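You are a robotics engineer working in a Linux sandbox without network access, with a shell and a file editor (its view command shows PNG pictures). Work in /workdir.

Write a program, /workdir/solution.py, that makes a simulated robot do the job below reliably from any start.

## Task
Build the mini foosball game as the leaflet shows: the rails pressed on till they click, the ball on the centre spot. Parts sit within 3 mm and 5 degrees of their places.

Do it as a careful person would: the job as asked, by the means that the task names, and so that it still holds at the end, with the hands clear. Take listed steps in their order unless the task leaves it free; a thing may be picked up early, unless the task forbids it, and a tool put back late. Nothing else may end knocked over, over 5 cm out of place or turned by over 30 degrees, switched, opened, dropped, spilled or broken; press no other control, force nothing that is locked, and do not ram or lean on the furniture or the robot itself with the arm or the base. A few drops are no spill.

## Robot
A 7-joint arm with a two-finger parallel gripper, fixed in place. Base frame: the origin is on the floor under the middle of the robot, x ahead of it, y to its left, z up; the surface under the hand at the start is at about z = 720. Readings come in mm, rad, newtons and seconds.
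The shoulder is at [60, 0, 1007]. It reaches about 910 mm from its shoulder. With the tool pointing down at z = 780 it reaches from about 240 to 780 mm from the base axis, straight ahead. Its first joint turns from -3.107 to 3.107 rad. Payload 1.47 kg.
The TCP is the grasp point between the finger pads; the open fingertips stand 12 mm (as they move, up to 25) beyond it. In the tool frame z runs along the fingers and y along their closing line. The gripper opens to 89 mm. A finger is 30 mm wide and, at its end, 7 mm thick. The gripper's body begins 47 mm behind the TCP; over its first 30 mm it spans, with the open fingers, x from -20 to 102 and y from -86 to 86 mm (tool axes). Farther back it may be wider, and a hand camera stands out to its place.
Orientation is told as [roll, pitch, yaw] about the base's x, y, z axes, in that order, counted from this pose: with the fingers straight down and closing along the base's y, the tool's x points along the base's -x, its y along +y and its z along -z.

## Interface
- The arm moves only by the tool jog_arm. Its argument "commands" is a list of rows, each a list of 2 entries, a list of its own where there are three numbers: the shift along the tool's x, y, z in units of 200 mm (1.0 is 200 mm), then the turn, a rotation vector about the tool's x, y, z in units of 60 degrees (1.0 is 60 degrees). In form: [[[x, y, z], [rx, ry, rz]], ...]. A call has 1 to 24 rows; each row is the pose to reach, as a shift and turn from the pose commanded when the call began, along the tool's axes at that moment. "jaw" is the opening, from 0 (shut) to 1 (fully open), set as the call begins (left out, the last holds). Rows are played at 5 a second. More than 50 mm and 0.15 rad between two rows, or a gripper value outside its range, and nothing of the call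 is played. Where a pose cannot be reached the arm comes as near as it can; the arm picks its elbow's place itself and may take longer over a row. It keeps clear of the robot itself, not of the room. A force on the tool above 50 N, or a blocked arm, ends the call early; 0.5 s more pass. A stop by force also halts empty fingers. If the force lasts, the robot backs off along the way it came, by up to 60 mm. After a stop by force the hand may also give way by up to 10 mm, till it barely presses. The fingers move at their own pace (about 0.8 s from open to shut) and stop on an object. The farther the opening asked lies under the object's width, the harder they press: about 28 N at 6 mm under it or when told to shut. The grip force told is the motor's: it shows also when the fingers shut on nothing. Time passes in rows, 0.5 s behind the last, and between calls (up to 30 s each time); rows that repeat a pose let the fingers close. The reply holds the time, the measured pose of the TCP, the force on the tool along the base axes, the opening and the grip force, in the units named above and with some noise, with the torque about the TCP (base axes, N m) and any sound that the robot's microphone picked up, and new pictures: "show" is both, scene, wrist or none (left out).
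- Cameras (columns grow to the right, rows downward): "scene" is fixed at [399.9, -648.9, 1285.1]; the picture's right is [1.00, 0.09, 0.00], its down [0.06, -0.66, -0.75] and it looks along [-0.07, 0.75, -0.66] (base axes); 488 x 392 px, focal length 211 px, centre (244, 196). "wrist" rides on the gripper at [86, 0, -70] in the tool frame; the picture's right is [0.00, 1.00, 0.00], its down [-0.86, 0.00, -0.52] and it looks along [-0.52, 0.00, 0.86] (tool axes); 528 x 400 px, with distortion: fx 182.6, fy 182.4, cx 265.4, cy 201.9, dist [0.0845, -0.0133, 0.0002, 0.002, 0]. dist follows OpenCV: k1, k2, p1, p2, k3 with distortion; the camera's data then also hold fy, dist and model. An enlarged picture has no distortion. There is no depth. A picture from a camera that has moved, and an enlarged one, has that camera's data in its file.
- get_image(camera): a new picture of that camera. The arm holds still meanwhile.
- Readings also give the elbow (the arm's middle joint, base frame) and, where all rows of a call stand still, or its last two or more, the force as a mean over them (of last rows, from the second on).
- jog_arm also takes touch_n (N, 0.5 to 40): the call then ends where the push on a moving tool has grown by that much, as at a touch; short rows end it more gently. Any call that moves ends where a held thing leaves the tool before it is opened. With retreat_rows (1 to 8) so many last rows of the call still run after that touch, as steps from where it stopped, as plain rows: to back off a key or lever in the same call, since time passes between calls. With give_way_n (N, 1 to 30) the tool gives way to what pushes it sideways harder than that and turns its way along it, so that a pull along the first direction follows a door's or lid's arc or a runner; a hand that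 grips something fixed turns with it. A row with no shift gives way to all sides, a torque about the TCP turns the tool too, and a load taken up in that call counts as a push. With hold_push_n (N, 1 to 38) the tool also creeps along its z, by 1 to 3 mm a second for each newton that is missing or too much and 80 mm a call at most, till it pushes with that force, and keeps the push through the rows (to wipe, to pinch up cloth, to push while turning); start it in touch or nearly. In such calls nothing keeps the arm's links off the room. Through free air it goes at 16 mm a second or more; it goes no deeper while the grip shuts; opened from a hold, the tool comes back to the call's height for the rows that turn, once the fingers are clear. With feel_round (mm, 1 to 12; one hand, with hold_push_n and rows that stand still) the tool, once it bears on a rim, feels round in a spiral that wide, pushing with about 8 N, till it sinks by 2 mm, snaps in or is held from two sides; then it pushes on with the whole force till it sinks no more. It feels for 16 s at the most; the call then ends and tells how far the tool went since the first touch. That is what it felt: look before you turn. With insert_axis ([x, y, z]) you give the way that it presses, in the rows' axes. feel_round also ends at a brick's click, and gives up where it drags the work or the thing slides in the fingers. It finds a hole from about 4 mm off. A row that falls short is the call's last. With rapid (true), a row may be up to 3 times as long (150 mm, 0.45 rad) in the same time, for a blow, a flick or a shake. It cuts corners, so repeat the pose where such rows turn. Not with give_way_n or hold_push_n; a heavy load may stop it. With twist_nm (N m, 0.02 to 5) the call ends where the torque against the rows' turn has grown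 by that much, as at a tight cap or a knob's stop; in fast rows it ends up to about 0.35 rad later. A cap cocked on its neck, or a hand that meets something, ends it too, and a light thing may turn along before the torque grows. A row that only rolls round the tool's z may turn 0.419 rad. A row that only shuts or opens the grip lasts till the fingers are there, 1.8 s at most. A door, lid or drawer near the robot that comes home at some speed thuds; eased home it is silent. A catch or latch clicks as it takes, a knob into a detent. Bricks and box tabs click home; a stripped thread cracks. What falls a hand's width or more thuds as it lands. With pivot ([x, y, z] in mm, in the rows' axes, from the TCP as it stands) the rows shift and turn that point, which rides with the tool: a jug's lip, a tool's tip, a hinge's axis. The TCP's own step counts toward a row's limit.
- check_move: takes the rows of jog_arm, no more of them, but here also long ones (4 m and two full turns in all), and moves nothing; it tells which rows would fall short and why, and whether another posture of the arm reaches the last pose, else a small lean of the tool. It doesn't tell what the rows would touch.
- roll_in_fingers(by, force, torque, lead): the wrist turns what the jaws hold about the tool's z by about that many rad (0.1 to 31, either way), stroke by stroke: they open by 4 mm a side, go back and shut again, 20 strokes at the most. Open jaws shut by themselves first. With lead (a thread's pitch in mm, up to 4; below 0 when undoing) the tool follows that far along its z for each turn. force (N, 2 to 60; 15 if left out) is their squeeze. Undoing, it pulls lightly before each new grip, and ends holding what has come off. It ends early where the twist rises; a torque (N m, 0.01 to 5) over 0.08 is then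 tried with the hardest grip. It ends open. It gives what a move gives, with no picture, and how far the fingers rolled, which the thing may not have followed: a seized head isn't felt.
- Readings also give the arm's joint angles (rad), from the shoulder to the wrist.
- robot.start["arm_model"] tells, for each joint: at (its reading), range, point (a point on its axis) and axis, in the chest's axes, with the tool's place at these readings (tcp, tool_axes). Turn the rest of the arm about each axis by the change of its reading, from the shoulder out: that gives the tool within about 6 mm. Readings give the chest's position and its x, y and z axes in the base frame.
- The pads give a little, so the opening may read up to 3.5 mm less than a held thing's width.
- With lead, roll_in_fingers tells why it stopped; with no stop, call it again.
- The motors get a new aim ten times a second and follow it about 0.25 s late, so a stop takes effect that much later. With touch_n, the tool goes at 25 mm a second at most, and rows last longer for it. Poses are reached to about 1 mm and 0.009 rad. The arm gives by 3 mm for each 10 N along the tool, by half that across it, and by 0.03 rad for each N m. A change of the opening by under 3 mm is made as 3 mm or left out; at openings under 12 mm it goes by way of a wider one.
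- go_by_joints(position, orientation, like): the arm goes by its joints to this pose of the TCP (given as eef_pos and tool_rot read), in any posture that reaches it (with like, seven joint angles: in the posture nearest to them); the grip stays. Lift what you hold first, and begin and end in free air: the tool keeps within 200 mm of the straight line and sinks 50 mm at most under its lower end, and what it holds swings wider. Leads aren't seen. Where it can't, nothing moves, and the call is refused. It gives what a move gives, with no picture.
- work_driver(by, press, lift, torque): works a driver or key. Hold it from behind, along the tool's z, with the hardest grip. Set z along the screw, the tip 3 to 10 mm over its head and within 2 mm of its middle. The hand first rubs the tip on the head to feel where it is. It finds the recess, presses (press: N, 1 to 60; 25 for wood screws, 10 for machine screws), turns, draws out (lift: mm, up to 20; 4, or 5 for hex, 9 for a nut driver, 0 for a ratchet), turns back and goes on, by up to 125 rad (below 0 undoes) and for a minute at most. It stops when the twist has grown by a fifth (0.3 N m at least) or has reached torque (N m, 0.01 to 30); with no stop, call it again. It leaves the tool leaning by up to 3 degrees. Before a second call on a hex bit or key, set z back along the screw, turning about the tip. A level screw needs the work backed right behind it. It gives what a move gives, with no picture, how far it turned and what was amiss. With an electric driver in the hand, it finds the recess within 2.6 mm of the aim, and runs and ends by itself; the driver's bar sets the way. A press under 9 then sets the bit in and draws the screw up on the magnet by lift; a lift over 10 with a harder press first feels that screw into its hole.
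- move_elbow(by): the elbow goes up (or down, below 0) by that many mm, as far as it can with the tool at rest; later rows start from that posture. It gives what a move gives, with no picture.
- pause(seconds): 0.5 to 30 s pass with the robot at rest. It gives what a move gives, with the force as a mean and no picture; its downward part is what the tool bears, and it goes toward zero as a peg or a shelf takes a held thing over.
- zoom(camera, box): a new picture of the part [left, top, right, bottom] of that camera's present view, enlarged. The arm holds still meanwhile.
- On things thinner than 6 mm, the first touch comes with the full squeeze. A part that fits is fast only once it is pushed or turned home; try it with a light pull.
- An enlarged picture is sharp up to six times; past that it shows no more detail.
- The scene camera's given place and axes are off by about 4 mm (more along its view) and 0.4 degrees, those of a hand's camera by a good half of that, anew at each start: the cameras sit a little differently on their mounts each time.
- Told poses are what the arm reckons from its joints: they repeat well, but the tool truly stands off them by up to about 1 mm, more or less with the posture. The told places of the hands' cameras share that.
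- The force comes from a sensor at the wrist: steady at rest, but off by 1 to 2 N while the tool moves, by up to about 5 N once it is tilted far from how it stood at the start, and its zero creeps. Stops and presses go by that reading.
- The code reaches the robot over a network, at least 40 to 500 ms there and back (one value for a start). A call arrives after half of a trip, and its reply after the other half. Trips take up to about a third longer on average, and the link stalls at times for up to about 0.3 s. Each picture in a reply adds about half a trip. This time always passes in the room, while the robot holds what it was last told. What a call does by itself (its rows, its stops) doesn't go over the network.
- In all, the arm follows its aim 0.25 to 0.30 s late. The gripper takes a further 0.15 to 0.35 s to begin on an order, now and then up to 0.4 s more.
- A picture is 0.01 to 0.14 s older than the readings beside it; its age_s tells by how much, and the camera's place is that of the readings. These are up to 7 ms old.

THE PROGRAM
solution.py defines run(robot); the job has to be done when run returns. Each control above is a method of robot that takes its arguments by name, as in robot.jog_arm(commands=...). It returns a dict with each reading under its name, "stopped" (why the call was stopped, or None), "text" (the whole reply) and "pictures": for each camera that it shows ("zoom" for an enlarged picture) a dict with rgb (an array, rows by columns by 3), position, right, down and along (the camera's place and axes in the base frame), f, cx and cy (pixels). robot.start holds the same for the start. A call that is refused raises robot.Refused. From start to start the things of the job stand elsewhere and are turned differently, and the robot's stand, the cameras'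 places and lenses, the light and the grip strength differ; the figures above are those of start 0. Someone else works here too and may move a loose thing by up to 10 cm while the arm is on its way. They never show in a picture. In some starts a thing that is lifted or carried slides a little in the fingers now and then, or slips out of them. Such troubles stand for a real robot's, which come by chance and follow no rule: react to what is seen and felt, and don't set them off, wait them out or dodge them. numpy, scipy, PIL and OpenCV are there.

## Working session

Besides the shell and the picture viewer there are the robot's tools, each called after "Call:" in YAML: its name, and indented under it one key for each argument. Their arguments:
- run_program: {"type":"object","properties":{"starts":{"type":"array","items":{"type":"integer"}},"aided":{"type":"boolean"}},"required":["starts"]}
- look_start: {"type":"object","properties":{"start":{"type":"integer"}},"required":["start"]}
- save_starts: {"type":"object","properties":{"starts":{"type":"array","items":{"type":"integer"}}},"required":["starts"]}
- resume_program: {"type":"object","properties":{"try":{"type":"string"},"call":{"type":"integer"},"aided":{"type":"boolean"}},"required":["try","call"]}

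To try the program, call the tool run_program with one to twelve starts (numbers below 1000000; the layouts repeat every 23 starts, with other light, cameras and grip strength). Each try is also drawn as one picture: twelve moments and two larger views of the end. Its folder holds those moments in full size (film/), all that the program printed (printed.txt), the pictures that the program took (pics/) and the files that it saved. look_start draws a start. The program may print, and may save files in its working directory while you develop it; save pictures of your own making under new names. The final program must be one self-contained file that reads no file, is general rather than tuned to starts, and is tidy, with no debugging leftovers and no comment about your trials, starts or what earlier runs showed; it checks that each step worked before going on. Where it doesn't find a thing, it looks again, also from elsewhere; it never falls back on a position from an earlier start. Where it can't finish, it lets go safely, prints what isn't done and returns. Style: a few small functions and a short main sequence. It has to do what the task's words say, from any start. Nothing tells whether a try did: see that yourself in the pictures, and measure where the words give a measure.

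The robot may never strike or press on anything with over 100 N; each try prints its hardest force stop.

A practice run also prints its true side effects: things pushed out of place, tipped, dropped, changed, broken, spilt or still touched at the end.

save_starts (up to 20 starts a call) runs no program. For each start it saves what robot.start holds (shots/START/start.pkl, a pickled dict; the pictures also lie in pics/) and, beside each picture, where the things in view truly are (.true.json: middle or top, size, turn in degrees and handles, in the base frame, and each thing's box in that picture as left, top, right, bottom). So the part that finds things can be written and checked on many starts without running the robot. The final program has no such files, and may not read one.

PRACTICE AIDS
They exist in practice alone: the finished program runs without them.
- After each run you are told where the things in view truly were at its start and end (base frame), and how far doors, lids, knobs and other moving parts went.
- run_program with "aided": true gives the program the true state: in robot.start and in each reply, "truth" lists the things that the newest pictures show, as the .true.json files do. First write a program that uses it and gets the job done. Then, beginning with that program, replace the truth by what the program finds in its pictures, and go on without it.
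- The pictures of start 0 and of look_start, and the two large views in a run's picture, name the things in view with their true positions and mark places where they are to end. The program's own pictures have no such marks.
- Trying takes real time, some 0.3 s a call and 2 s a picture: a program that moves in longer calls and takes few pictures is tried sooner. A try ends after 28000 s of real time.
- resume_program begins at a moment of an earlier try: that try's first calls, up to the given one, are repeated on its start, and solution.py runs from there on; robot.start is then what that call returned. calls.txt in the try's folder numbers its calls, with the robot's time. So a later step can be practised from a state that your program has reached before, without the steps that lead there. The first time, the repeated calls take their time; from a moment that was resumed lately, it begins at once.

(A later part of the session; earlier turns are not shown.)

```bash
cd /workdir && cat src/10_head.py src/20_shapes.py src/30_arm.py
```

```text
"""Builds the mini foosball game. Lengths are in mm, poses are 4x4 matrices.

The hand camera is calibrated on the board. Parts are found by their colours in several views,
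and measured, on the table and in the fingers, by fitting their edges to enlarged pictures.
"""
import re
from collections import namedtuple
from contextlib import suppress
from itertools import product

import cv2
import numpy as np
from numpy.linalg import inv, norm
from scipy.optimize import least_squares
from scipy.spatial import KDTree
from scipy.spatial.transform import Rotation

PI = np.pi
TABLE = 720.0
LEAFLET_FOOT, LEAFLET_SLOPE, LEAFLET_HALF = 120, 0.45, 330
UP = np.array([0.0, 0.0, 1.0])


class Trouble(Exception):
    """A step did not work."""


# ---------------------------------------------------------------- geometry

def frame(at=(0, 0, 0), turn=(0, 0, 0)):
    pose = np.eye(4)
    pose[:3, :3] = Rotation.from_rotvec(turn).as_matrix()
    pose[:3, 3] = at
    return pose


def turned(yaw, at=(0, 0, 0)):
    return frame(at, (0, 0, yaw))


def raised(pose, by):
    return frame((0, 0, by)) @ pose


def put(pose, points):
    return np.asarray(points, float) @ pose[:3, :3].T + pose[:3, 3]


def twist(start, end):
    """Shift and rotation vector from one pose to another, along the axes of the first."""
    step = inv(start) @ end
    return np.r_[step[:3, 3], Rotation.from_matrix(step[:3, :3]).as_rotvec()]


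def gap(one, other):
    return norm(one[:3, 3] - other[:3, 3])


def unit(vectors):
    return vectors / (norm(vectors, axis=-1, keepdims=True) + 1e-9)


def heading(vector):
    return np.arctan2(vector[1], vector[0])


def level(pose):
    """The upright axes at a pose."""
    return turned(heading(pose[:3, 0]), pose[:3, 3])


def upright(pose):
    return pose[2, 2] > 0.97


def wrapped(angle):
    return (angle + PI) % (2 * PI) - PI


def spaced(low, high, step):
    """The middles of equal pieces, each at most a step long."""
    count = max(1, int(np.ceil((high - low) / step)))
    return low + (np.arange(count) + 0.5) * (high - low) / count


def lattice(*axes):
    return np.stack(np.meshgrid(*axes, indexing="ij"), -1).reshape(-1, len(axes))


def box(x, y, z):
    """A box as its two corners. A single number stands for that much to both sides."""
    return np.array([sorted(side) if np.ndim(side) else (-side, side) for side in (x, y, z)], float).T


def vertices(boxes):
    return np.where(lattice(*[(0, 1)] * 3), boxes[:, 1:], boxes[:, :1])


def fill(boxes):
    return np.vstack([lattice(*(spaced(*side, 9) for side in solid.T)) for solid in boxes])


def distance(points, boxes):
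    """From each point to the nearest box; negative inside."""
    beyond = np.maximum(boxes[:, 0] - points[:, None], points[:, None] - boxes[:, 1])
    return (norm(np.maximum(beyond, 0), axis=2) + np.minimum(beyond.max(2), 0)).min(1)


def hidden(eye, points, boxes, grow):
    """Which points lie behind a box, seen from the eye."""
    rays = (points - eye + 1e-9)[:, None]
    one, other = (boxes[:, 0] - grow - eye) / rays, (boxes[:, 1] + grow - eye) / rays
    enter, leave = np.minimum(one, other).max(2), np.maximum(one, other).min(2)
    return ((enter < leave) & (enter < 1) & (leave > 0)).any(1)


# ---------------------------------------------------------------- the parts

def segment(start, end):
    """Rows of (point, direction) along a line."""
    start, end = np.array(start, float), np.array(end, float)
    length = norm(end - start)
    shares = spaced(0, 1, 0.4 / length ** 0.45)[:, None]
    return np.c_[start + shares * (end - start), np.tile((end - start) / length, (len(shares), 1))]


def circle(centre, radius, axis, count=24):
    one = unit(np.cross(axis, (0.3, 0.5, 0.1)))
    angles = spaced(0, 2 * PI, 2 * PI / count)[:, None]
    spokes = np.cos(angles) * one + np.sin(angles) * np.cross(axis, one)
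    return np.c_[centre + radius * spokes, np.cross(axis, spokes)]


def prism(rim, axis, half):
    """The edges of a flat outline drawn out along an axis."""
    loops = [np.insert(np.array(rim, float), axis, end, 1) for end in (-half, half)]
    sides = [ends for loop in loops for ends in zip(loop, np.roll(loop, 1, 0))]
    return np.vstack([segment(*ends) for ends in (*zip(*loops), *sides)])


def creases(boxes):
    """The edges of a union of boxes, without the seams between flush faces."""
    found = []
    for solid, axis, (i, j) in product(boxes, range(3), product((0, 1), repeat=2)):
        across = np.roll(np.eye(3), -axis, 0)[1:]
        corner = solid[i] * across[0] + solid[j] * across[1]
        rows = segment(*(corner + np.eye(3)[axis] * solid[end] for end in (0, 1)))
        filled = sum(distance(rows[:, :3] + 0.2 * np.dot(signs, across), boxes) < 0
                     for signs in product((-1, 1), repeat=2))
        found.append(rows[filled % 2 == 1])
    return np.vstack(found)


def lathe(profile, axis=0):
    """Points on a turned body, from pairs of (place along the axis, radius)."""
    return np.vstack([circle(np.eye(3)[axis] * at, radius, np.eye(3)[axis], 20)[:, :3] for at, radius in profile])


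def rounded(solid, radius):
    """Points on a box with rounded edges."""
    ways = unit(lattice(*[(0, 1)] * 3)[1:])
    return np.vstack([np.where(signs, solid[1] + radius * (ways - 1), solid[0] - radius * (ways - 1))
                      for signs in product((0, 1), repeat=3)])


Hold = namedtuple("Hold", "tip width turn flips leans dislike", defaults=[(0, 0, 0), (0, PI), 0.18 * np.r_[-4:5], 0])
Hold.__doc__ = """Where the fingertips take a part, its width there, and how the hand may be turned and leaned.
In the turned axes the fingers close along y and come from z."""
SIDES = [(PI / 2, 0, 0), (-PI / 2, 0, 0)]


class Shape:
    """A kind of part. Its x runs along it and its z is up in the game.

    solids: (colour, box) pairs; edges: those of the solids if none are given;
    turns: in how many turns about z it is the same; alike: turns about its middle that look much the same;
    rests: the ways it is laid out, as (height over the table, pitch); least: the rating from which it counts as found;
    holds: for building it in; entry: how high over its place it meets its guides; tight: it goes between two posts;
    spares and stages: further holds for when it has fallen, and where it is then set down, as (place, yaw, roll).
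    """

    def __init__(self, name, solids, edges=None, turns=1, alike=(), middle=0, rests=((0, 0),), least=0.15,
                 holds=(), entry=68, tight=False, spares=(), stages=()):
        self.name, self.least, self.entry, self.tight = name, least, entry, tight
        self.holds, self.spares, self.middle = holds, spares, frame(middle * UP)
        self.stages = [turned(yaw, at) @ frame(turn=(roll, 0, 0)) @ inv(self.middle) for at, yaw, roll in stages]
        self.rests = [frame((0, 0, TABLE + height), (0, pitch, 0)) for height, pitch in rests]
        self.alike = [frame(middle * UP, turn) @ frame(-middle * UP) for turn in ((0, 0, 0), *alike)]
        self.twins = [turned(2 * PI * k / turns) for k in range(turns)]
        self.solids, self.boxes = solids, np.array([solid for _, solid in solids])
        self.edges = creases(self.boxes) if edges is None else edges
        self.size = norm(self.edges[:, :3], axis=1).max()
        self.corners = lattice(*np.c_[self.edges[:, :3].min(0), self.edges[:, :3].max(0)])
        self.filling = fill(self.boxes)
        self.points, self.probes = np.vstack([self.edges[:, :3], self.filling]), self.make_probes()

    def make_probes(self):
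        """Rows of (point, weight) for each colour: just inside it, and just beside it."""
        random, probes = np.random.default_rng(0), {}
        ways = np.tile(np.vstack([np.eye(3)[:2], -np.eye(3)[:2]] * 3 + [UP, -UP]), (3, 1))
        for colour in sorted({colour for colour, _ in self.solids if colour}):
            own = np.array([solid for name, solid in self.solids if name == colour])
            sizes, rows = np.prod(own[:, 1] - own[:, 0], axis=1), []
            for way, (low, high) in zip(ways, own[random.choice(len(own), len(ways), p=sizes / sizes.sum())]):
                ray = low + random.uniform(0.25, 0.75, 3) * (high - low) + np.arange(-3, 400)[:, None] * way
                gaps = distance(ray, own)
                out = np.argmax(gaps > 8)
                rows += [(*ray[np.flatnonzero(gaps[:out] < 0)[-1] - 2], 1), (*ray[out], -1)]
            probes[colour] = np.array(rows) / (1, 1, 1, len(ways))
        return probes

    def play(self, shift):
        """How far the part may be off in all six ways, if its middle is off by the shift."""
        extent = np.ptp(self.corners, axis=0)
        return np.r_[[shift] * 3, np.minimum(0.25, 1.5 * shift / np.maximum(np.roll(extent, 1), np.roll(extent, 2)))]

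    def outline(self, eye):
        return self.edges[~hidden(eye, self.edges[:, :3], self.boxes, -0.1)]


class Rounded(Shape):
    """A part without sharp edges, made of (colour, points on a convex body) pairs."""

    def __init__(self, name, bodies, **features):
        self.bodies = [points for _, points in bodies]
        margins = [min(np.sort(np.ptp(points, axis=0))[:2] * (0.3, 0.15)) for points in self.bodies]
        cores = [(colour, np.array([points.min(0) + margin, points.max(0) - margin]))
                 for (colour, points), margin in zip(bodies, margins)]
        super().__init__(name, cores, **features)

    def outline(self, eye):
        rows = []
        for points in self.bodies:
            ahead = unit(points.mean(0) - eye)
            one = unit(np.cross(ahead, (0.3, 0.5, 0.1)))
            rays = (points - eye) @ np.c_[one, np.cross(ahead, one), ahead]
            loop = points[cv2.convexHull(np.float32(rays[:, :2] / rays[:, 2:]), returnPoints=False).ravel()]
            rows += [segment(*ends) for ends in zip(loop, np.roll(loop, 1, 0))]
        rows = np.vstack(rows)
        return rows[~hidden(eye, rows[:, :3], self.boxes, 0)]


def make_board():
    lines = [((-130, y), (130, y)) for y in (-80.7, 80.7)] + [((x, -78), (x, 78)) for x in (-132, 132)]
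    for side in (-1, 1):
        lines += [((0, side * 26), (0, side * 78)), ((side * 105.1, -30), (side * 105.1, 30))]
        lines += [((side * 107, y), (side * 130, y)) for y in (-32.5, 32.5)]
    marks = [circle((0, 0, 0.6), radius, UP, 36) for radius in (21.4, 23.6, 6.3)]
    for (start, end), side in product(lines, (-1.1, 1.1)):
        aside = side * unit(np.cross(UP, (*np.subtract(end, start), 0))) + 0.6 * UP
        marks.append(segment(aside + (*start, 0), aside + (*end, 0)))
    solids = [(None, box(172, 105, (-24, -16))), ("green", box(134.7, 105, (-16, 0)))]
    for side in (-1, 1):
        solids += [("green", box((side * 159.3, side * 172), 105, (-16, 0))),
                   ("green", box((side * 134.7, side * 159.3), 74.7, (-16, 0)))]
        solids += [("green", box((side * 134.7, side * 159.3), (y * 99.3, y * 105), (-16, 0))) for y in (-1, 1)]
    edges = np.vstack([creases(np.array([solid for _, solid in solids])), *marks])
    solids += [(colour, box((side * 107, side * 130), 31, (-1, 0))) for side, colour in ((-1, "red"), (1, "blue"))]
    return Shape("board", solids, edges, rests=[(24, 0)])


def make_post():
    solids = [box(12, 12, (0, 16)), box(6, 6, (16, 84))]
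    for x, y in product((-1, 1), repeat=2):
        solids += [box((x * gap, x * 12), (y * gap, y * 12), z) for gap, z in ((3.3, (16, 80)), (5.3, (80, 84)))]
    edges = creases(np.array(solids))
    yaws = (PI / 8, PI / 4, -PI / 8)
    return Shape("corner post", [("black", solid) for solid in solids], edges[abs(edges[:, 2] - 81.9) > 2], turns=4,
                 alike=[*np.outer(yaws, UP), *(turned(yaw / 2)[:3, 0] * PI for yaw in (0, *yaws))], middle=42,
                 least=0.16, holds=[Hold((0, 0, 52), 24)], entry=16, spares=[Hold((-10, 0, 56), 24, (0, PI / 2, 0))],
                 stages=[((0, 0, 66), 0, 0), ((0, 0, 66), PI / 4, 0), *product([(0, 0, 36)], ACROSS, [PI / 2])])


def flat_holds(places, depth, middle, width):
    """Holds across the height of a part that lies on either side; the fingertips reach that far under its middle."""
    return [Hold((x, depth * np.sign(turn[0]), middle), width, turn) for x in places for turn in SIDES]


def make_side_wall():
    solids = [box(140.5, 3, (0, 40))]
    for gap, z in ((3.5, (40, 56)), (6, (56, 60))):
        ends = [-140.5, *(x + side * gap for x in NOTCHES for side in (-1, 1)), 140.5]
        solids += [box(x, 3, z) for x in zip(ends[::2], ends[1::2])]
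    notch = ((-6, 60), (-3.5, 56), (-3.5, 40), (3.5, 40), (3.5, 56), (6, 60))
    rim = [(-140.5, 0), (-140.5, 60), *((at + x, z) for at in NOTCHES for x, z in notch), (140.5, 60), (140.5, 0)]
    return Shape("side wall", [("wood", solid) for solid in solids], prism(rim, 1, 3), turns=2, alike=[(PI, 0, 0)],
                 middle=30, rests=[(4, 0)], least=0.12, tight=True,
                 holds=[*(Hold((x, 0, 34), 6, flips=[PI]) for x in (10, 80, -60)), Hold((0, 0, 52), 6, dislike=30)],
                 spares=flat_holds((0, 60, -60, 115, -115), 1.5, 30, 60), stages=ON_POSTS)


def make_goal_wall(colour):
    solids = [box(80.5, 3, (31, 60)), box((-80.5, -30), 3, (0, 31)), box((30, 80.5), 3, (0, 31))]
    net = [box(33, (3, 24), (31, 34)), box(33, (21, 24), (0, 31))]
    net += [box((side * 30, side * 33), (3, 21), (0, 31)) for side in (-1, 1)]
    return Shape(f"{colour} goal wall", [(colour, solid) for solid in solids] + [(None, solid) for solid in net],
                 alike=PI * np.eye(3), middle=30, holds=[Hold((0, 0, 38), 6)], tight=True,
                 spares=flat_holds((-52, 52), 1.5, 30, 60), stages=ON_POSTS)


def make_rod(colour, players):
    player = [rounded(box(7, 5, (-14, 7.7)), 2.2), rounded(box(6, 3, (-38, -14)), 1),
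              lathe([(7.8, 3), (10.3, 4.6), (12.3, 4.6), (15.3, 2.5)], 2)]
    bodies = [(colour, points + (x, 0, 0)) for x in players for points in player]
    bodies += [(None, lathe([(side * 59, 6), (side * 65, 6)])) for side in (-1, 1)]
    bodies += [(None, lathe([(-114.6, 3), (115, 3)])), (colour, lathe([(115, 6), (117.7, 8), (155.6, 8), (158.3, 6)]))]
    places = np.clip(sorted(players, key=lambda x: abs(x - 20)), -42, 42)
    return Rounded(f"{colour} {len(players)}-player rod", bodies, alike=[(k * PI / 6, 0, 0) for k in range(1, 12)],
                   rests=[(49, 0), (38, 0), *product((47, 55), (-0.3, -0.15, 0.15, 0.3))], least=0.2,
                   holds=[Hold((x, 0, -12), 10) for x in places], entry=22, spares=flat_holds(places, 1.5, -11.3, 53.3),
                   stages=product([(x, 0, 67) for x in NOTCHES], ACROSS, (0, *ACROSS)))


def make_rail(name, half):
    rim = [(3.3, 8.3), (3.3, 0), (6.3, 0), (7, 0.7), (7, 15.3), (6.3, 16)]
    solids = [box(half - 0.7, y, z) for y, z in ((6.3, (8.3, 16)), ((3.3, 7), (0.7, 15.3)), ((-7, -3.3), (0.7, 15.3)))]
    spares = [hold for x in (0, 45, -45)
              for hold in (*flat_holds([x], 4.5, 8, 16), Hold((x, 0, 13.5), 14, (PI, 0, 0)), Hold((x, 0, 2.5), 14))]
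    return Shape(name, [("black", solid) for solid in solids],
                 prism(rim + [(-y, z) for y, z in rim[::-1]], 0, half - 0.35), turns=2,
                 alike=[(k * PI / 4, 0, 0) for k in range(1, 8)], middle=8, least=0.25,
                 holds=[Hold((half - 86, 0, 2.5), 14, flips=[PI])], entry=16, tight=True, spares=spares,
                 stages=product([(x, -83, 102) for x in (-147, 147)], ACROSS, (0.25, 0.25 - PI / 2)))


NOTCHES, ACROSS = (-105, -35, 35, 105), (-PI / 2, PI / 2)
ON_POSTS = list(product([(-147, 0, 95), (147, 0, 95)], ACROSS, ACROSS))
BOARD, POST, SIDE_WALL = make_board(), make_post(), make_side_wall()
RED_WALL, BLUE_WALL = make_goal_wall("red"), make_goal_wall("blue")
RED_TWO, RED_THREE = make_rod("red", (-40, 40)), make_rod("red", (-48, 0, 48))
BLUE_TWO, BLUE_THREE = make_rod("blue", (-40, 40)), make_rod("blue", (-48, 0, 48))
LONG_RAIL, SHORT_RAIL = make_rail("long rail", 134), make_rail("short rail", 74)
SPHERE = lathe([(10 * np.cos(angle), 10 * np.sin(angle)) for angle in spaced(0, PI, 0.2)], 2)
BALL = Rounded("ball", [("yellow", SPHERE)], turns=12, rests=[(14, 0), (10, 0), (34, 0)], entry=50,
               holds=[Hold((-14 * lean, 0, -4.5 - 4 * lean), 20, leans=[lean]) for lean in (0, 0.18, 0.36, 0.54)])
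WALLS, RAILS = (SIDE_WALL, RED_WALL, BLUE_WALL), (LONG_RAIL, SHORT_RAIL)
RODS = (RED_THREE, BLUE_THREE, RED_TWO, BLUE_TWO)
RIM = fill([box(172, (y, y), (-24, 4)) for y in (-105, 105)] + [box((x, x), 105, (-24, 4)) for x in (-172, 172)])
STAND, RACK = fill([box(153, 25, (-4, 16))]), fill([box(x, 25, (-49, 13)) for x in ((-93, -85), (85, 93))])

STEPS = [(shape, turned(yaw, at)) for shape, yaw, at in [
    *((POST, 0, (x, y, -16)) for x, y in product((-147, 147), (-87, 87))),
    (SIDE_WALL, 0, (0, -87, 0)), (SIDE_WALL, 0, (0, 87, 0)),
    (RED_WALL, PI / 2, (-147, 0, 0)), (BLUE_WALL, -PI / 2, (147, 0, 0)),
    (RED_TWO, -PI / 2, (-105, 0, 43)), (RED_THREE, -PI / 2, (35, 0, 43)),
    (BLUE_THREE, PI / 2, (-35, 0, 43)), (BLUE_TWO, PI / 2, (105, 0, 43)),
    (LONG_RAIL, 0, (0, -87, 52)), (LONG_RAIL, 0, (0, 87, 52)),
    (SHORT_RAIL, PI / 2, (-147, 0, 52)), (SHORT_RAIL, PI / 2, (147, 0, 52)),
    (BALL, 0, (0, 0, 10.3))]]


# ---------------------------------------------------------------- the arm

DOWN = np.diag([-1.0, 1.0, -1.0, 1.0])
FULL_OPENING = 89.0
SPIN_LIMIT = 2.7
CLEAR = 832.0
NO_LOAD = [(0, 0, 50)]


def fingertip(opening):
    """How far the fingertips stand beyond the TCP."""
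    return np.sqrt(55 ** 2 - (opening / 2 - 9) ** 2) - 30


def hand_boxes(opening):
    """Wrist, camera, body, and then the fingers with their links, in the tool frame."""
    tip = fingertip(opening)
    boxes = [box(45, 45, (-290, -160)), box((30, 104), 17, (-125, -52)), box((-22, 31), 50, (-160, -45))]
    for side in (-1, 1):
        for wide, thick, back in ((15.5, 7, (0, 40)), (9, 13, (6, 40)), (15, 19, (36, 52)), (9, 32, (50, 62)),
                                  (9, 49, (60, 78))):
            boxes.append(box(wide, (side * opening / 2, side * (opening / 2 + thick)), tip - np.array(back)))
    return np.array(boxes)


def eased(count, ease):
    """Shares of a way, with shorter steps at both ends."""
    shares = np.arange(1, count + 1) / count
    return shares - ease * np.sin(2 * PI * shares) / (2 * PI)


def path(start, goal, step, ease=0):
    way = twist(start, goal)
    count = int(max(norm(way[:3]) / step, (1 + ease) * norm(way[3:]) / 0.1)) + 1
    return [start @ frame(*(share * way).reshape(2, 3)) for share in eased(count, ease)]


class Arm:
    def __init__(self, robot):
        self.robot, self.clicks, self.turning_radius = robot, 0, 440
        self.note(robot.start)
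        chest = np.array(robot.start["chest position"])
        self.shoulder = chest + robot.start["arm_model"]["point"][1]

    def note(self, reply):
        self.reply, self.opening = reply, reply["gripper_width"]
        turn = Rotation.from_euler("xyz", reply["tool_rot"]).as_rotvec()
        self.pose = frame(reply["eef_pos"], turn) @ DOWN
        self.clicks += bool(re.search("heard:.*(snap|click)", reply["text"]))

    def call(self, control, **arguments):
        try:
            self.note(control(**arguments))
        except self.robot.Refused as refusal:
            raise Trouble(f"a move was refused ({refusal})") from refusal

    def spare_reach(self, pose):
        """How far the arm is from being stretched out, or from folding onto itself."""
        along = pose[:3, 2]
        flange = pose[:3, 3] - 247 * along - self.shoulder
        wrist = flange - 76 * unit(flange - along * (flange @ along))
        return min(649 - norm(wrist), norm(flange[:2]) - 185)

    def wrist(self, pose):
        """How well the wrist is bent (0 if it is straight or bent back), and the last joint's turn."""
        along, spin = pose[:3, 2], self.polar(pose)[3]
        flange = pose[:3, 3] - 247 * along - self.shoulder
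        forearm = turned(heading(flange))
        for _ in range(3):
            outward = unit(forearm[:3, 0] - along * (forearm[:3, 0] @ along))
            wrist = flange - 76 * outward
            span = np.clip(norm(wrist), 100, 648)
            droop = 0.22 + np.arccos((span + 34400 / span) / 702) - np.arctan2(wrist[2], norm(wrist[:2]))
            forearm = turned(heading(wrist)) @ frame(turn=(0, droop, 0))
        _, aside, back = along @ forearm[:3, :3]
        return np.hypot(aside, min(back, 0)), spin + wrapped(heading(outward @ pose[:3, :3]) - spin)

    def aloft(self, pose, load=NO_LOAD):
        """The nearest pose within reach in which the hand and its load (points in the tool frame) clear everything."""
        lowest = put(pose, np.vstack([*vertices(hand_boxes(self.opening)), load]))[:, 2].min()
        pose, outward = raised(pose, max(0, CLEAR - lowest)), unit((pose[:3, 3] - self.shoulder) * (1, 1, 0))
        poses = (frame(shift * outward) @ pose for shift in sorted(range(-120, 120, 3), key=abs))
        return next((other for other in poses if self.spare_reach(other) > 3), pose)

    def polar(self, pose):
        """Bearing, radius and height about the shoulder, the last joint's turn, and the tool's lean."""
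        x, y, z = pose[:3, 3] - self.shoulder
        bearing = np.arctan2(y, x)
        lean = unit(np.cross(-UP, pose[:3, 2])) * np.arccos(np.clip(-pose[2, 2], -1, 1))
        spin = wrapped(heading((frame(turn=-lean) @ pose)[:3, 0]) - bearing)
        return np.r_[bearing, np.hypot(x, y), z, spin, put(turned(-bearing), lean)]

    def from_polar(self, bearing, radius, height, spin, *lean):
        base = turned(bearing, self.shoulder)
        return base @ frame((radius, 0, height), lean or (0, 0, 0)) @ turned(spin + PI) @ DOWN

    def follow(self, poses, **options):
        """Passes through the poses; tells whether a touch that was asked for ended the move."""
        for first in range(0, len(poses), 24):
            steps = [twist(self.pose, pose) for pose in poses[first:first + 24]]
            rows = [[list(step[:3] / 200), list(step[3:] * 3 / PI)] for step in steps]
            self.call(self.robot.jog_arm, commands=rows, **options)
            if self.reply["stopped"] and "left the tool" in self.reply["stopped"]:
                raise Trouble("it slipped out of the fingers")
            if self.reply["stopped"] and options.keys() - {"jaw"}:
                return True
            short = "out of reach" in self.reply["text"] and gap(self.pose, poses[:first + 24][-1]) > 5
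            if self.reply["stopped"] or short:
                raise Trouble("the arm did not get there")
        return False

    def line(self, goal, step=25, **options):
        return self.follow(path(self.pose, goal, step), **options)

    def reach(self, goal, step=25, start=None):
        """Goes straight to the goal with care; nothing may be in the way."""
        poses = path(self.pose, goal, step) if start is None else [start, *path(start, goal, step)]
        if self.follow(poses, touch_n=5) and gap(goal, self.pose) > 3:
            raise Trouble("the hand met something")

    def settle(self, goal, held):
        """Brings a held part closely to the goal. The joints stick in small steps, so each try backs off first."""
        axes = turned(self.polar(goal)[0], (goal @ held)[:3, 3])
        aside = axes @ frame((2, 3, 6), (0.012, 0.012, -0.012)) @ inv(axes) @ goal
        for _ in range(4):
            stopped = self.follow([aside] * 2 + [goal] * 3, touch_n=4)
            miss = twist(goal @ held, self.pose @ held)
            if stopped or (norm(miss[:2]) < 0.35 and norm(miss[3:]) < 0.005):
                return

    def route(self, goal, load=NO_LOAD):
        """Poses that rise and go round the shoulder to above the goal, drawing in while the last joint turns."""
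        top = self.aloft(self.pose, load)
        start = self.polar(top)
        way = self.polar(self.aloft(goal, load)) - start
        way[0] = wrapped(way[0])
        draw_in = np.clip(start[1] + way[1] / 2 - self.turning_radius, 0, 150) * min(1, abs(way[3]) / 1.2)
        length = np.hypot(way[0] * (start[1] + max(0, way[1])), norm(way[1:3])) + 2 * draw_in
        count = int(max(length / 28, (abs(way[0] + way[3]) + norm(way[4:])) / 0.085)) + 3
        inward = np.eye(len(way))[1] * draw_in
        poses = [self.from_polar(*(start + share * way - inward * np.sin(PI * share))) for share in eased(count, 0.33)]
        return path(self.pose, top, 18, 1) + [self.aloft(pose, load) for pose in (*poses, poses[-1])]

    def travel(self, goal, **options):
        """Takes the empty hand up, across, and down to the goal."""
        joints = np.abs(self.reply["joint angles"])
        if joints[2] > 0.6 or joints[4] > 1.8:
            self.straighten()
        self.follow(self.route(goal), **options)
        if gap(goal, self.pose) > 5:
            self.reach(goal)

    def straighten(self):
        """Lifts the hand and puts the elbow, which drifts aside as the arm moves, over the line to the hand."""
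        with suppress(Trouble):
            self.line(self.aloft(raised(self.pose, max(0, CLEAR + 95 - self.pose[2, 3]))))
        bearing, radius, height, spin = self.polar(self.pose)[:4]
        spin = np.clip(spin, -SPIN_LIMIT, SPIN_LIMIT)
        goal = self.from_polar(bearing, np.clip(radius, 350, 550), max(height, -30), spin)
        angles = Rotation.from_matrix((goal @ DOWN)[:3, :3]).as_euler("xyz")
        with suppress(Trouble):
            if self.pose[2, 3] > CLEAR + 20:
                self.call(self.robot.go_by_joints, position=list(goal[:3, 3]), orientation=list(angles),
                          like=[bearing, 0, 0, 2, 0, 1.2, -spin])

    def jaws(self, opening):
        self.follow([self.pose] * 3, jaw=opening / FULL_OPENING)
```

```bash
cd /workdir && cat src/40_see.py src/45_fit.py src/50_find.py
```

```text
# ---------------------------------------------------------------- pictures

HUES = {"red": (3, 12, 0.45), "yellow": (50, 14, 0.55), "green": (125, 30, 0.28), "blue": (222, 25, 0.35)}


def ramp(values, middle, width):
    return np.clip(0.5 + (values - middle) / width, 0, 1)


def coloured(rgb, colour, table):
    """How much each pixel has the colour. Wood and black are told by how they differ from the table and its shadows."""
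    hue, saturation, value = cv2.split(cv2.cvtColor(rgb, cv2.COLOR_RGB2HSV))
    red, green, blue = cv2.split(np.log((rgb + 8) / (table + 8)))
    if colour == "wood":
        share = ramp(green - blue - 0.6 * (red - green) + 0.4 * np.maximum(green - 0.15, 0), 0.13, 0.1)
        share *= ramp(red - green, -0.16, 0.06) * ramp(2 * green - blue - red, -0.03, 0.08) * ramp(value, 45, 30)
        glaring = ramp(rgb[..., 1], 229, 12) * ramp(rgb[..., 1] - rgb[..., 2], 18, 10) * ramp(red - green, -0.14, 0.06)
        return np.maximum(share, glaring)
    if colour == "black":
        bright, bluish = np.maximum(np.maximum(red, green), blue), blue - (red + green) / 2
        grey = ramp(-value * saturation, -0.3 * value - 16, 14)
        least = np.float32(np.interp(bright, (-1.7, -1.1, -0.3, 0.1), (-0.4, -0.01, 0.065, 0.17)))
        return ramp(bluish, least, 0.08) * ramp(-bright, 0.05, 0.2) * grey
    middle, width, least = HUES[colour]
    near = ramp(-abs((hue - middle + 180) % 360 - 180), -width, 6)
    return near * ramp(saturation, least, 0.15) * ramp(value, 45, 30)


def broad(mask, radius):
    """The parts of a mask into which a disc of that radius fits."""
    core = cv2.distanceTransform(np.uint8(mask), cv2.DIST_L2, 3) > radius
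    return cv2.distanceTransform(np.uint8(~core), cv2.DIST_L2, 3) < radius


def camera_pose(picture):
    axes = np.c_[picture["right"], picture["down"], picture["along"]]
    return frame(picture["position"], Rotation.from_matrix(axes).as_rotvec())


class View:
    """A picture without distortion, its camera's pose, the hand that stands in the way, and the table's colour."""

    def __init__(self, picture, pose, hand, opening, table):
        self.rgb = cv2.GaussianBlur(picture["rgb"].astype(np.float32), (0, 0), 0.7)
        self.focal, self.centre = picture["f"], np.array([picture["cx"], picture["cy"]]) - 0.5
        self.pose, self.hand, self.opening, self.table = pose, hand, opening, table

    def colour(self, name, others):
        """For each pixel: how much it has this colour, and how much that tells.

        The fingers, a dark floor and the known parts may hide what is sought, or have the same colour themselves.
        """
        share = coloured(self.rgb, name, self.table)
        like, unlike = np.ones((2, *share.shape), np.float32)
        if name == "black":
            like[broad(share > 0.3, 30 * self.focal / (self.pose[2, 3] - TABLE - 50))] = 0
        solids = [(None, solid, self.hand) for solid in hand_boxes(self.opening)[3:]]
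        solids += [(*solid, pose) for shape, pose in others if shape is not BOARD for solid in shape.solids]
        for colour, solid, pose in solids:
            corners = put(pose, lattice(*solid.T))
            if self.local(corners)[:, 2].min() > 10:
                hull = cv2.convexHull(self.pixels(corners).astype(np.int32))
                cv2.fillConvexPoly(like if colour in (name, None) else unlike, hull, 0)
        like, unlike = (cv2.erode(mask, np.ones((5, 5)), borderValue=0) for mask in (like, unlike))
        weight = like * np.maximum(unlike, share)
        return np.dstack([share * weight, weight])

    def local(self, points):
        return put(inv(self.pose), points)

    def pixels(self, points):
        local = self.local(points)
        return self.centre + self.focal * local[..., :2] / np.maximum(local[..., 2:], 1e-3)

    def sees(self, points, others=()):
        at, eye = self.pixels(points), self.pose[:3, 3]
        seen = ((at > 3) & (at < np.array(self.rgb.shape[1::-1]) - 4)).all(1)
        for boxes, pose in [(hand_boxes(self.opening)[2:], self.hand), *((kind.boxes, pose) for kind, pose in others)]:
            seen[seen] = ~hidden(put(inv(pose), eye), put(inv(pose), points[seen]), boxes, 1.0)
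        return seen

    def sample(self, image, points):
        at = self.pixels(points).astype(np.float32)
        return cv2.remap(image, at, None, cv2.INTER_LINEAR, borderMode=cv2.BORDER_REPLICATE)


def table_colour(views, bench):
    points = lattice(spaced(-400, 400, 8), spaced(-230, 100, 8), [0])
    points = put(bench, points[(abs(points[:, 0]) > 200) | (points[:, 1] < -130)])
    colours = np.vstack([view.sample(view.rgb, points[None])[0, view.sees(points)] for view in views])
    pale = colours[colours.min(1) > 0.55 * colours.max(1)]
    return np.median(pale[pale.max(1) > np.percentile(pale.max(1), 30)], 0)


class Camera:
    """The hand camera; self.mount is its pose in the tool frame."""

    def __init__(self, arm):
        self.arm, self.lens = arm, arm.robot.start["pictures"]["wrist"]
        self.size = np.array(self.lens["rgb"].shape[1::-1], float)
        self.mount, self.table = inv(arm.pose) @ camera_pose(self.lens), np.full(3, 170, np.float32)

    def zoom(self, low, high):
        half = self.size * np.clip(((high - low) / self.size).max() / 2, 0.085, 0.5)
        middle = np.clip((low + high) / 2, half, self.size - half)
        region = [int(value) for value in (*(middle - half), *(middle + half))]
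        picture = self.arm.robot.zoom(camera="wrist", box=region)["pictures"]["zoom"]
        return View(picture, self.arm.pose @ self.mount, self.arm.pose, self.arm.opening, self.table)

    def look(self):
        """A picture of all that lies ahead of the fingers."""
        return self.zoom(self.size * (0.125, 0), self.size * (0.875, 0.75))

    def study(self, shape, pose, rows=120):
        """Enlarged pictures of a part, strip by strip."""
        local = put(inv(self.arm.pose @ self.mount) @ pose, shape.edges[:, :3])
        rays = local[:, :2] / np.maximum(local[:, 2:], 1)
        squared = np.minimum((rays ** 2).sum(1, keepdims=True), 2)
        bend = 1 + self.lens["dist"][0] * squared + self.lens["dist"][1] * squared ** 2
        at = np.clip((self.lens["cx"], self.lens["cy"]) + self.lens["f"] * rays * bend, 0, self.size * (1, 0.82))
        (left, top), (right, bottom) = at.min(0) - 18, at.max(0) + 18
        cuts = np.linspace(max(top, 0), bottom, int((bottom - max(top, 0)) / max(rows, 0.75 * (right - left))) + 2)
        return [self.zoom(np.array([left, a - 5]), np.array([right, b + 5])) for a, b in zip(cuts, cuts[1:])]

    def scene(self):
        picture = self.arm.robot.get_image(camera="scene")["pictures"]["scene"]
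        return View(picture, camera_pose(picture), self.arm.pose, self.arm.opening, self.table)

    def stance(self, target, spin, away, lean=0.0, slope=0.3):
        """A tool pose that has the target in the free view, seen at that slope; it leans where the target is far."""
        offset = (self.mount[0, 3] - slope * away, 0, self.mount[2, 3] + away)
        bearing = heading(target - self.arm.shoulder)
        poses = [turned(bearing, target) @ frame(turn=(0, -lean - more, 0)) @ turned(spin + PI) @ DOWN
                 @ frame(np.negative(offset)) for more in (0, 0.15, -0.15, 0.3, -0.3, 0.45, 0.6, 0.75)]
        eases = [min(self.arm.spare_reach(pose), 15) + 200 * min(self.arm.wrist(pose)[0], 0.35) for pose in poses]
        return self.arm.aloft(poses[np.argmax(eases)])


# ---------------------------------------------------------------- measuring by edges

def edges_near(view, shape, pose, reach, others):
    """The outline's points in view, the way across them, and the picture's edges along that way."""
    eye = view.pose[:3, 3]
    rows = shape.outline(put(inv(pose), eye))
    points, along = put(pose, rows[:, :3]), rows[:, 3:] @ pose[:3, :3].T
    across = np.cross(along, unit(points - eye))
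    keep = (norm(across, axis=1) > 0.3) & view.sees(points, others)
    if keep.sum() < 8:
        return None
    points, along, across = points[keep], along[keep], unit(across[keep])
    pixel = np.median(view.local(points)[:, 2]) / view.focal
    count = int(reach / (0.7 * pixel)) + 6
    offsets = np.arange(-count, count + 1) * 0.7 * pixel
    lines = points[:, None] + offsets[:, None] * across[:, None]
    profile = sum(view.sample(view.rgb, lines + k * pixel * along[:, None]) for k in (-1.5, 0, 1.5)) / 3
    slope = norm(np.sqrt(profile[:, 2:] + 20) - np.sqrt(profile[:, :-2] + 20), axis=2)
    before, here, after = slope[:, :-2], slope[:, 1:-1], slope[:, 2:]
    peaks = np.where((here > before) & (here >= after), here, 0)
    where = offsets[2:-2] + 0.35 * pixel * (before - after) / np.minimum(before - 2 * here + after, -1e-6)
    best = np.argsort(-peaks, axis=1)[:, :8]
    strength = np.take_along_axis(peaks, best, 1) ** 2
    return (points, across, np.take_along_axis(where, best, 1), strength / (strength + 0.4),
            np.full(len(points), pixel))


class Matching:
    """Outline points and the edges near them. A step of the pose moves the points by lever @ step."""

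    def __init__(self, lever, where, weights, pixel):
        self.lever, self.where, self.weights, self.pixel = lever, where, weights, pixel

    def match(self, steps, slack):
        """After each step: the edge that suits each point best, and how well."""
        blur = np.maximum(slack * norm(self.lever, axis=1), 0.7 * self.pixel + 0.1)[:, None]
        match = self.weights * np.exp(-0.5 * ((self.where - (steps @ self.lever.T)[..., None]) / blur) ** 2)
        return self.where[np.arange(len(blur)), match.argmax(-1)], match.max(-1)

    def best(self, steps, slack, count=1):
        score = self.match(steps, slack)[1].mean(1) - 0.003 * (steps ** 2).sum(1)
        return steps[np.argsort(-score)[:count]]

    def refine(self, steps, slacks, moved=0):
        for slack in slacks:
            edge, match = self.match(steps, slack)
            trust = self.lever.T * (match / (self.pixel + 0.2) ** 2)[:, None] * min(1, 100 / len(self.pixel))
            pull = trust @ edge[..., None] - np.reshape(moved, (-1, 1))
            steps = np.linalg.solve(trust @ self.lever + np.eye(6), pull)[..., 0]
        return steps

    def search(self):
        """The step, within the whole spread, that lays most of the outline on edges."""
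        some = slice(None, None, len(self.lever) // 250 + 1)
        rough = Matching(self.lever[some], self.where[some], self.weights[some], self.pixel[some])
        steps = rough.best(np.random.default_rng(0).uniform(-1, 1, (1500, 6)), 0.08, 40)
        steps = rough.refine(np.vstack([steps, np.zeros((1, 6))]), (0.1, 0.06, 0.06, 0.03, 0.03, 0, 0))
        step = self.best(steps, 0)
        for axis in np.eye(6)[self.lever.any(0)]:
            step = self.best(np.vstack([step, step + (np.linspace(-1, 1, 61)[:, None] - step) * axis]), 0.02)
        return step


def fit(shape, pose, views, spread, axes=None, others=()):
    """Moves the pose onto the edges in the views; returns it and the share of its outline that is seen.

    spread: how far off the pose may be, along and about the given axes (by default its own).
    """
    axes, spread = (pose if axes is None else axes), np.array(spread, float)
    start, moved = pose, np.zeros(6)
    reach = spread[:3].max() + spread[3:].max() * shape.size
    for share in (1, 0.2, 0.05):
        found = [edges_near(view, shape, pose, reach * share + 0.5, others) for view in views]
        if not any(found):
            return start, 0.0
        points, across, *edges = map(np.concatenate, zip(*filter(None, found)))
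        across = across @ axes[:3, :3]
        matching = Matching(np.c_[across, np.cross(put(inv(axes), points), across)] * spread, *edges)
        step = matching.refine(matching.search() if share == 1 else np.zeros((1, 6)), (0.02, 0, 0, 0), moved)
        moved = moved + step[0]
        pose = axes @ frame(*(moved * spread).reshape(2, 3)) @ inv(axes) @ start
    return pose, matching.match(step, 0)[1].mean()


# ---------------------------------------------------------------- finding by colour

def filled(views, colour, points, others, doubt=0.1):
    """How well the views agree that the colour is at these points (an array of rows by columns)."""
    shown, seen = np.moveaxis(sum(view.sample(view.colour(colour, others), points) for view in views), -1, 0)
    return (shown / (seen + doubt)) ** 2


def contrast(shape, pose, views, others):
    """Near 1 where the part's colours fill its place and stop at its bounds."""
    return np.mean([filled(views, colour, put(pose, rows[None, :, :3]), others) @ rows[:, 3]
                    for colour, rows in shape.probes.items()])


def measure(shape, pose, views, shift, others=(), fallen=False):
    """Fits a part that may be off by the shift; returns how sure that is, and its pose.

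    Unless it has fallen, it stays as high and as upright as it is; only rods and the ball have no fixed height.
    """
    play = shape.play(shift) * (1 if fallen or shape in (*RODS, BALL) else np.array([1, 1, 0, 0, 0, 1]))
    fits = [fit(shape, pose @ turn, views, play, pose @ shape.middle, others)
            for turn in shape.alike if fallen or turn[2, 2] > 0.99]
    pose, support = max(fits, key=lambda result: result[1])
    return support * contrast(shape, pose, views, others), frame(pose[:3, 3]) if shape is BALL else pose


def apart(shape, one, other):
    """How far the part's corners lie from each other in two poses."""
    return min(norm(put(one @ twin, shape.corners) - put(other, shape.corners), axis=1).max()
               for twin in shape.twins)


def clearance(shape, pose, kind, place):
    """How far a part keeps from another."""
    return distance(put(inv(place) @ pose, shape.points), kind.boxes).min()


def seated(shape, pose, spot):
    misses = (twist(spot, pose @ twin) for twin in shape.twins)
    return any(norm(miss[:2]) < 2.2 and abs(miss[2]) < 2.8 and (shape is BALL or norm(miss[3:]) < 0.08)
               for miss in misses)


def overlaps(shape, pose, others):
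    """How many of the others, given as (shape, pose), take up the part's place."""
    points = put(pose, shape.filling)
    return sum(np.mean(distance(put(inv(place), points), kind.boxes) < 1.5) > 0.15 for kind, place in others)


def off_bench(points):
    """Which points, given in the bench's axes, lie over the floor or in the leaflet's stand."""
    x, y, z = points.T
    return (y < -340) | (y > LEAFLET_FOOT + LEAFLET_SLOPE * z) & (abs(x) < LEAFLET_HALF)


class Search:
    """Looks for one kind of part over a rectangle of the table, in a space in which the views mark its colours."""

    def __init__(self, shape, views, axes, low, high, others=(), cell=3.0):
        self.shape, self.views, self.others, self.cell = shape, views, others, cell
        self.axes, self.low = turned(heading(axes[:3, 0]), (*axes[:2, 3], TABLE)), np.array((*low, 0))
        sides = [np.arange(*ends, cell) for ends in zip(self.low, (*high, 130))]
        cells = put(self.axes, lattice(*sides)).astype(np.float32).reshape(len(sides[0]), -1, 3)
        self.spaces = {colour: np.pad(filled(views, colour, cells, others, 0.6).reshape(*map(len, sides)), 1)
                       for colour in shape.probes}
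        self.random = np.random.default_rng(0)

    def scores(self, turns, places):
        total = 0
        for colour, rows in self.shape.probes.items():
            cells = np.rint((turns @ rows[:, :3].T + (places - self.low)[..., None]) / self.cell).astype(int) + 1
            space = self.spaces[colour]
            total += space.ravel()[np.ravel_multi_index(cells.transpose(1, 0, 2), space.shape, "clip")] @ rows[:, 3]
        sunk = np.maximum(-6 - self.lowest(turns) - places[:, 2], 0)
        return total / len(self.spaces) - 0.03 * sunk - (self.shape is not BOARD) * off_bench(places)

    def lowest(self, turns):
        return (turns[:, 2] @ self.shape.corners.T).min(1)

    def rests(self, count, fallen):
        """Turns and heights: as such parts are laid out, or on any side, aslant and on top of other things."""
        random = self.random
        if not fallen:
            rests = np.array(self.shape.rests)[random.integers(len(self.shape.rests), size=count)]
            return rests[:, :3, :3], rests[:, 2, 3] - TABLE
        sides = Rotation.from_rotvec(random.choice([hold.turn for hold in (*self.shape.holds[:1], *self.shape.spares)],
                                                   count))
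        tilts = Rotation.from_rotvec(random.normal(0, 0.6, (count, 3)) * random.random((count, 1)) ** 2)
        turns = (tilts * sides.inv()).as_matrix()
        return turns, 90 * random.random(count) ** 2 - self.lowest(turns)

    def seeds(self, count, fallen):
        """Poses in which some point of the part lies on a narrow patch of its colour."""
        colour, random = min(self.spaces, key=lambda name: self.spaces[name].sum()), self.random
        space, inside = self.spaces[colour][1:, 1:, 1:], self.shape.probes[colour][::2, :3]
        side = int(self.shape.size / self.cell) | 1
        patches = np.maximum(space - cv2.blur(space, (side, side)), 0) ** 3 + 1e-9
        turns, heights = self.rests(count, fallen)
        turns = Rotation.from_rotvec(random.uniform(-PI, PI, (count, 1)) * UP).as_matrix() @ turns
        arms = (turns @ inside[random.integers(len(inside), size=count), :, None])[..., 0]
        layers = np.rint((heights + arms[:, 2]) / self.cell).clip(0, space.shape[2] - 1)
        cells = np.zeros((count, 2))
        for layer in np.unique(layers):
            shares, chosen = np.cumsum(patches[..., int(layer)], dtype=float), layers == layer
            drawn = np.searchsorted(shares, random.uniform(0, shares[-1], chosen.sum()))
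            cells[chosen] = np.transpose(np.unravel_index(drawn, space.shape[:2]))
        return turns, self.low + np.c_[self.cell * cells - arms[:, :2], heights]

    def guesses(self, fallen=False):
        """Poses that suit the colours, the best first."""
        turns, places = self.seeds(60000 * (1 + 2 * fallen), fallen)
        scores, free = self.scores(turns, places), np.array([1, 1, fallen, fallen, fallen, 1])
        for count, step in [(4000, 12)] * (8 + 16 * fallen) + [(1500, 6)] * (10 + 20 * fallen) + [(500, 2)] * 14:
            order = np.argsort(-scores)
            marks = np.c_[places, turns[:, :, 0] * self.shape.corners[-1, 0] / 3, 8 * turns[:, :, 2]]
            kinds = np.rint(marks[order] / 8) @ self.random.random(9)
            best = np.resize(order[np.sort(np.unique(kinds, return_index=True)[1])][:count], count)
            turns, places, scores = turns[best], places[best], scores[best]
            moves = self.random.normal(0, step, (count, 6)) * self.random.random((count, 6)) * free
            tried = Rotation.from_rotvec(moves[:, 3:] / self.shape.size).as_matrix() @ turns, places + moves[:, :3]
            better = self.scores(*tried) > scores
            turns[better], places[better] = tried[0][better], tried[1][better]
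            scores[better] = self.scores(turns[better], places[better])
        return [self.axes @ frame(places[k], Rotation.from_matrix(turns[k]).as_rotvec()) for k in np.argsort(-scores)]

    def rated(self, count, fallen=False):
        """That many unlike guesses, fitted to the edges, as (rating, pose) with the best first."""
        shape, tried = self.shape, []
        for pose in self.guesses(fallen):
            if len(tried) < count and all(apart(shape, pose, other) > 25 for _, other in tried) \
                    and overlaps(shape, pose, tried) < 2 + fallen and not overlaps(shape, pose, self.others):
                tried.append((shape, pose))
        rated = [measure(shape, pose, self.views, 2.5 * self.cell, self.others, fallen) for _, pose in tried]
        return sorted(rated, key=lambda entry: -entry[0])

    def candidates(self, supports):
        """The few likeliest poses of a part that lies in any way on the table, the board or the supporting points."""
        shape, found, tree = self.shape, [], KDTree(supports)
        for rating, pose in sorted(self.rated(3) + self.rated(8, fallen=True), key=lambda entry: -entry[0]):
            points = put(pose, shape.points)
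            borne = points[:, 2].min() < TABLE + 34 or tree.query(points)[0].min() < 15
            if borne and rating > shape.least / 4 and all(apart(shape, pose, other) > 15 for other in found):
                found.append(pose)
        return found[:3]

    def find(self, count=1):
        """The poses of up to that many such parts: as they are laid out, or else fallen."""
        found = []
        for fallen in (False, True) if self.shape.spares else (False,):
            for rating, pose in self.rated(2 + 2 * count, fallen) if len(found) < count else ():
                if rating > self.shape.least and not overlaps(self.shape, pose, found):
                    found.append((self.shape, pose))
        return [pose for _, pose in found[:count]]
```

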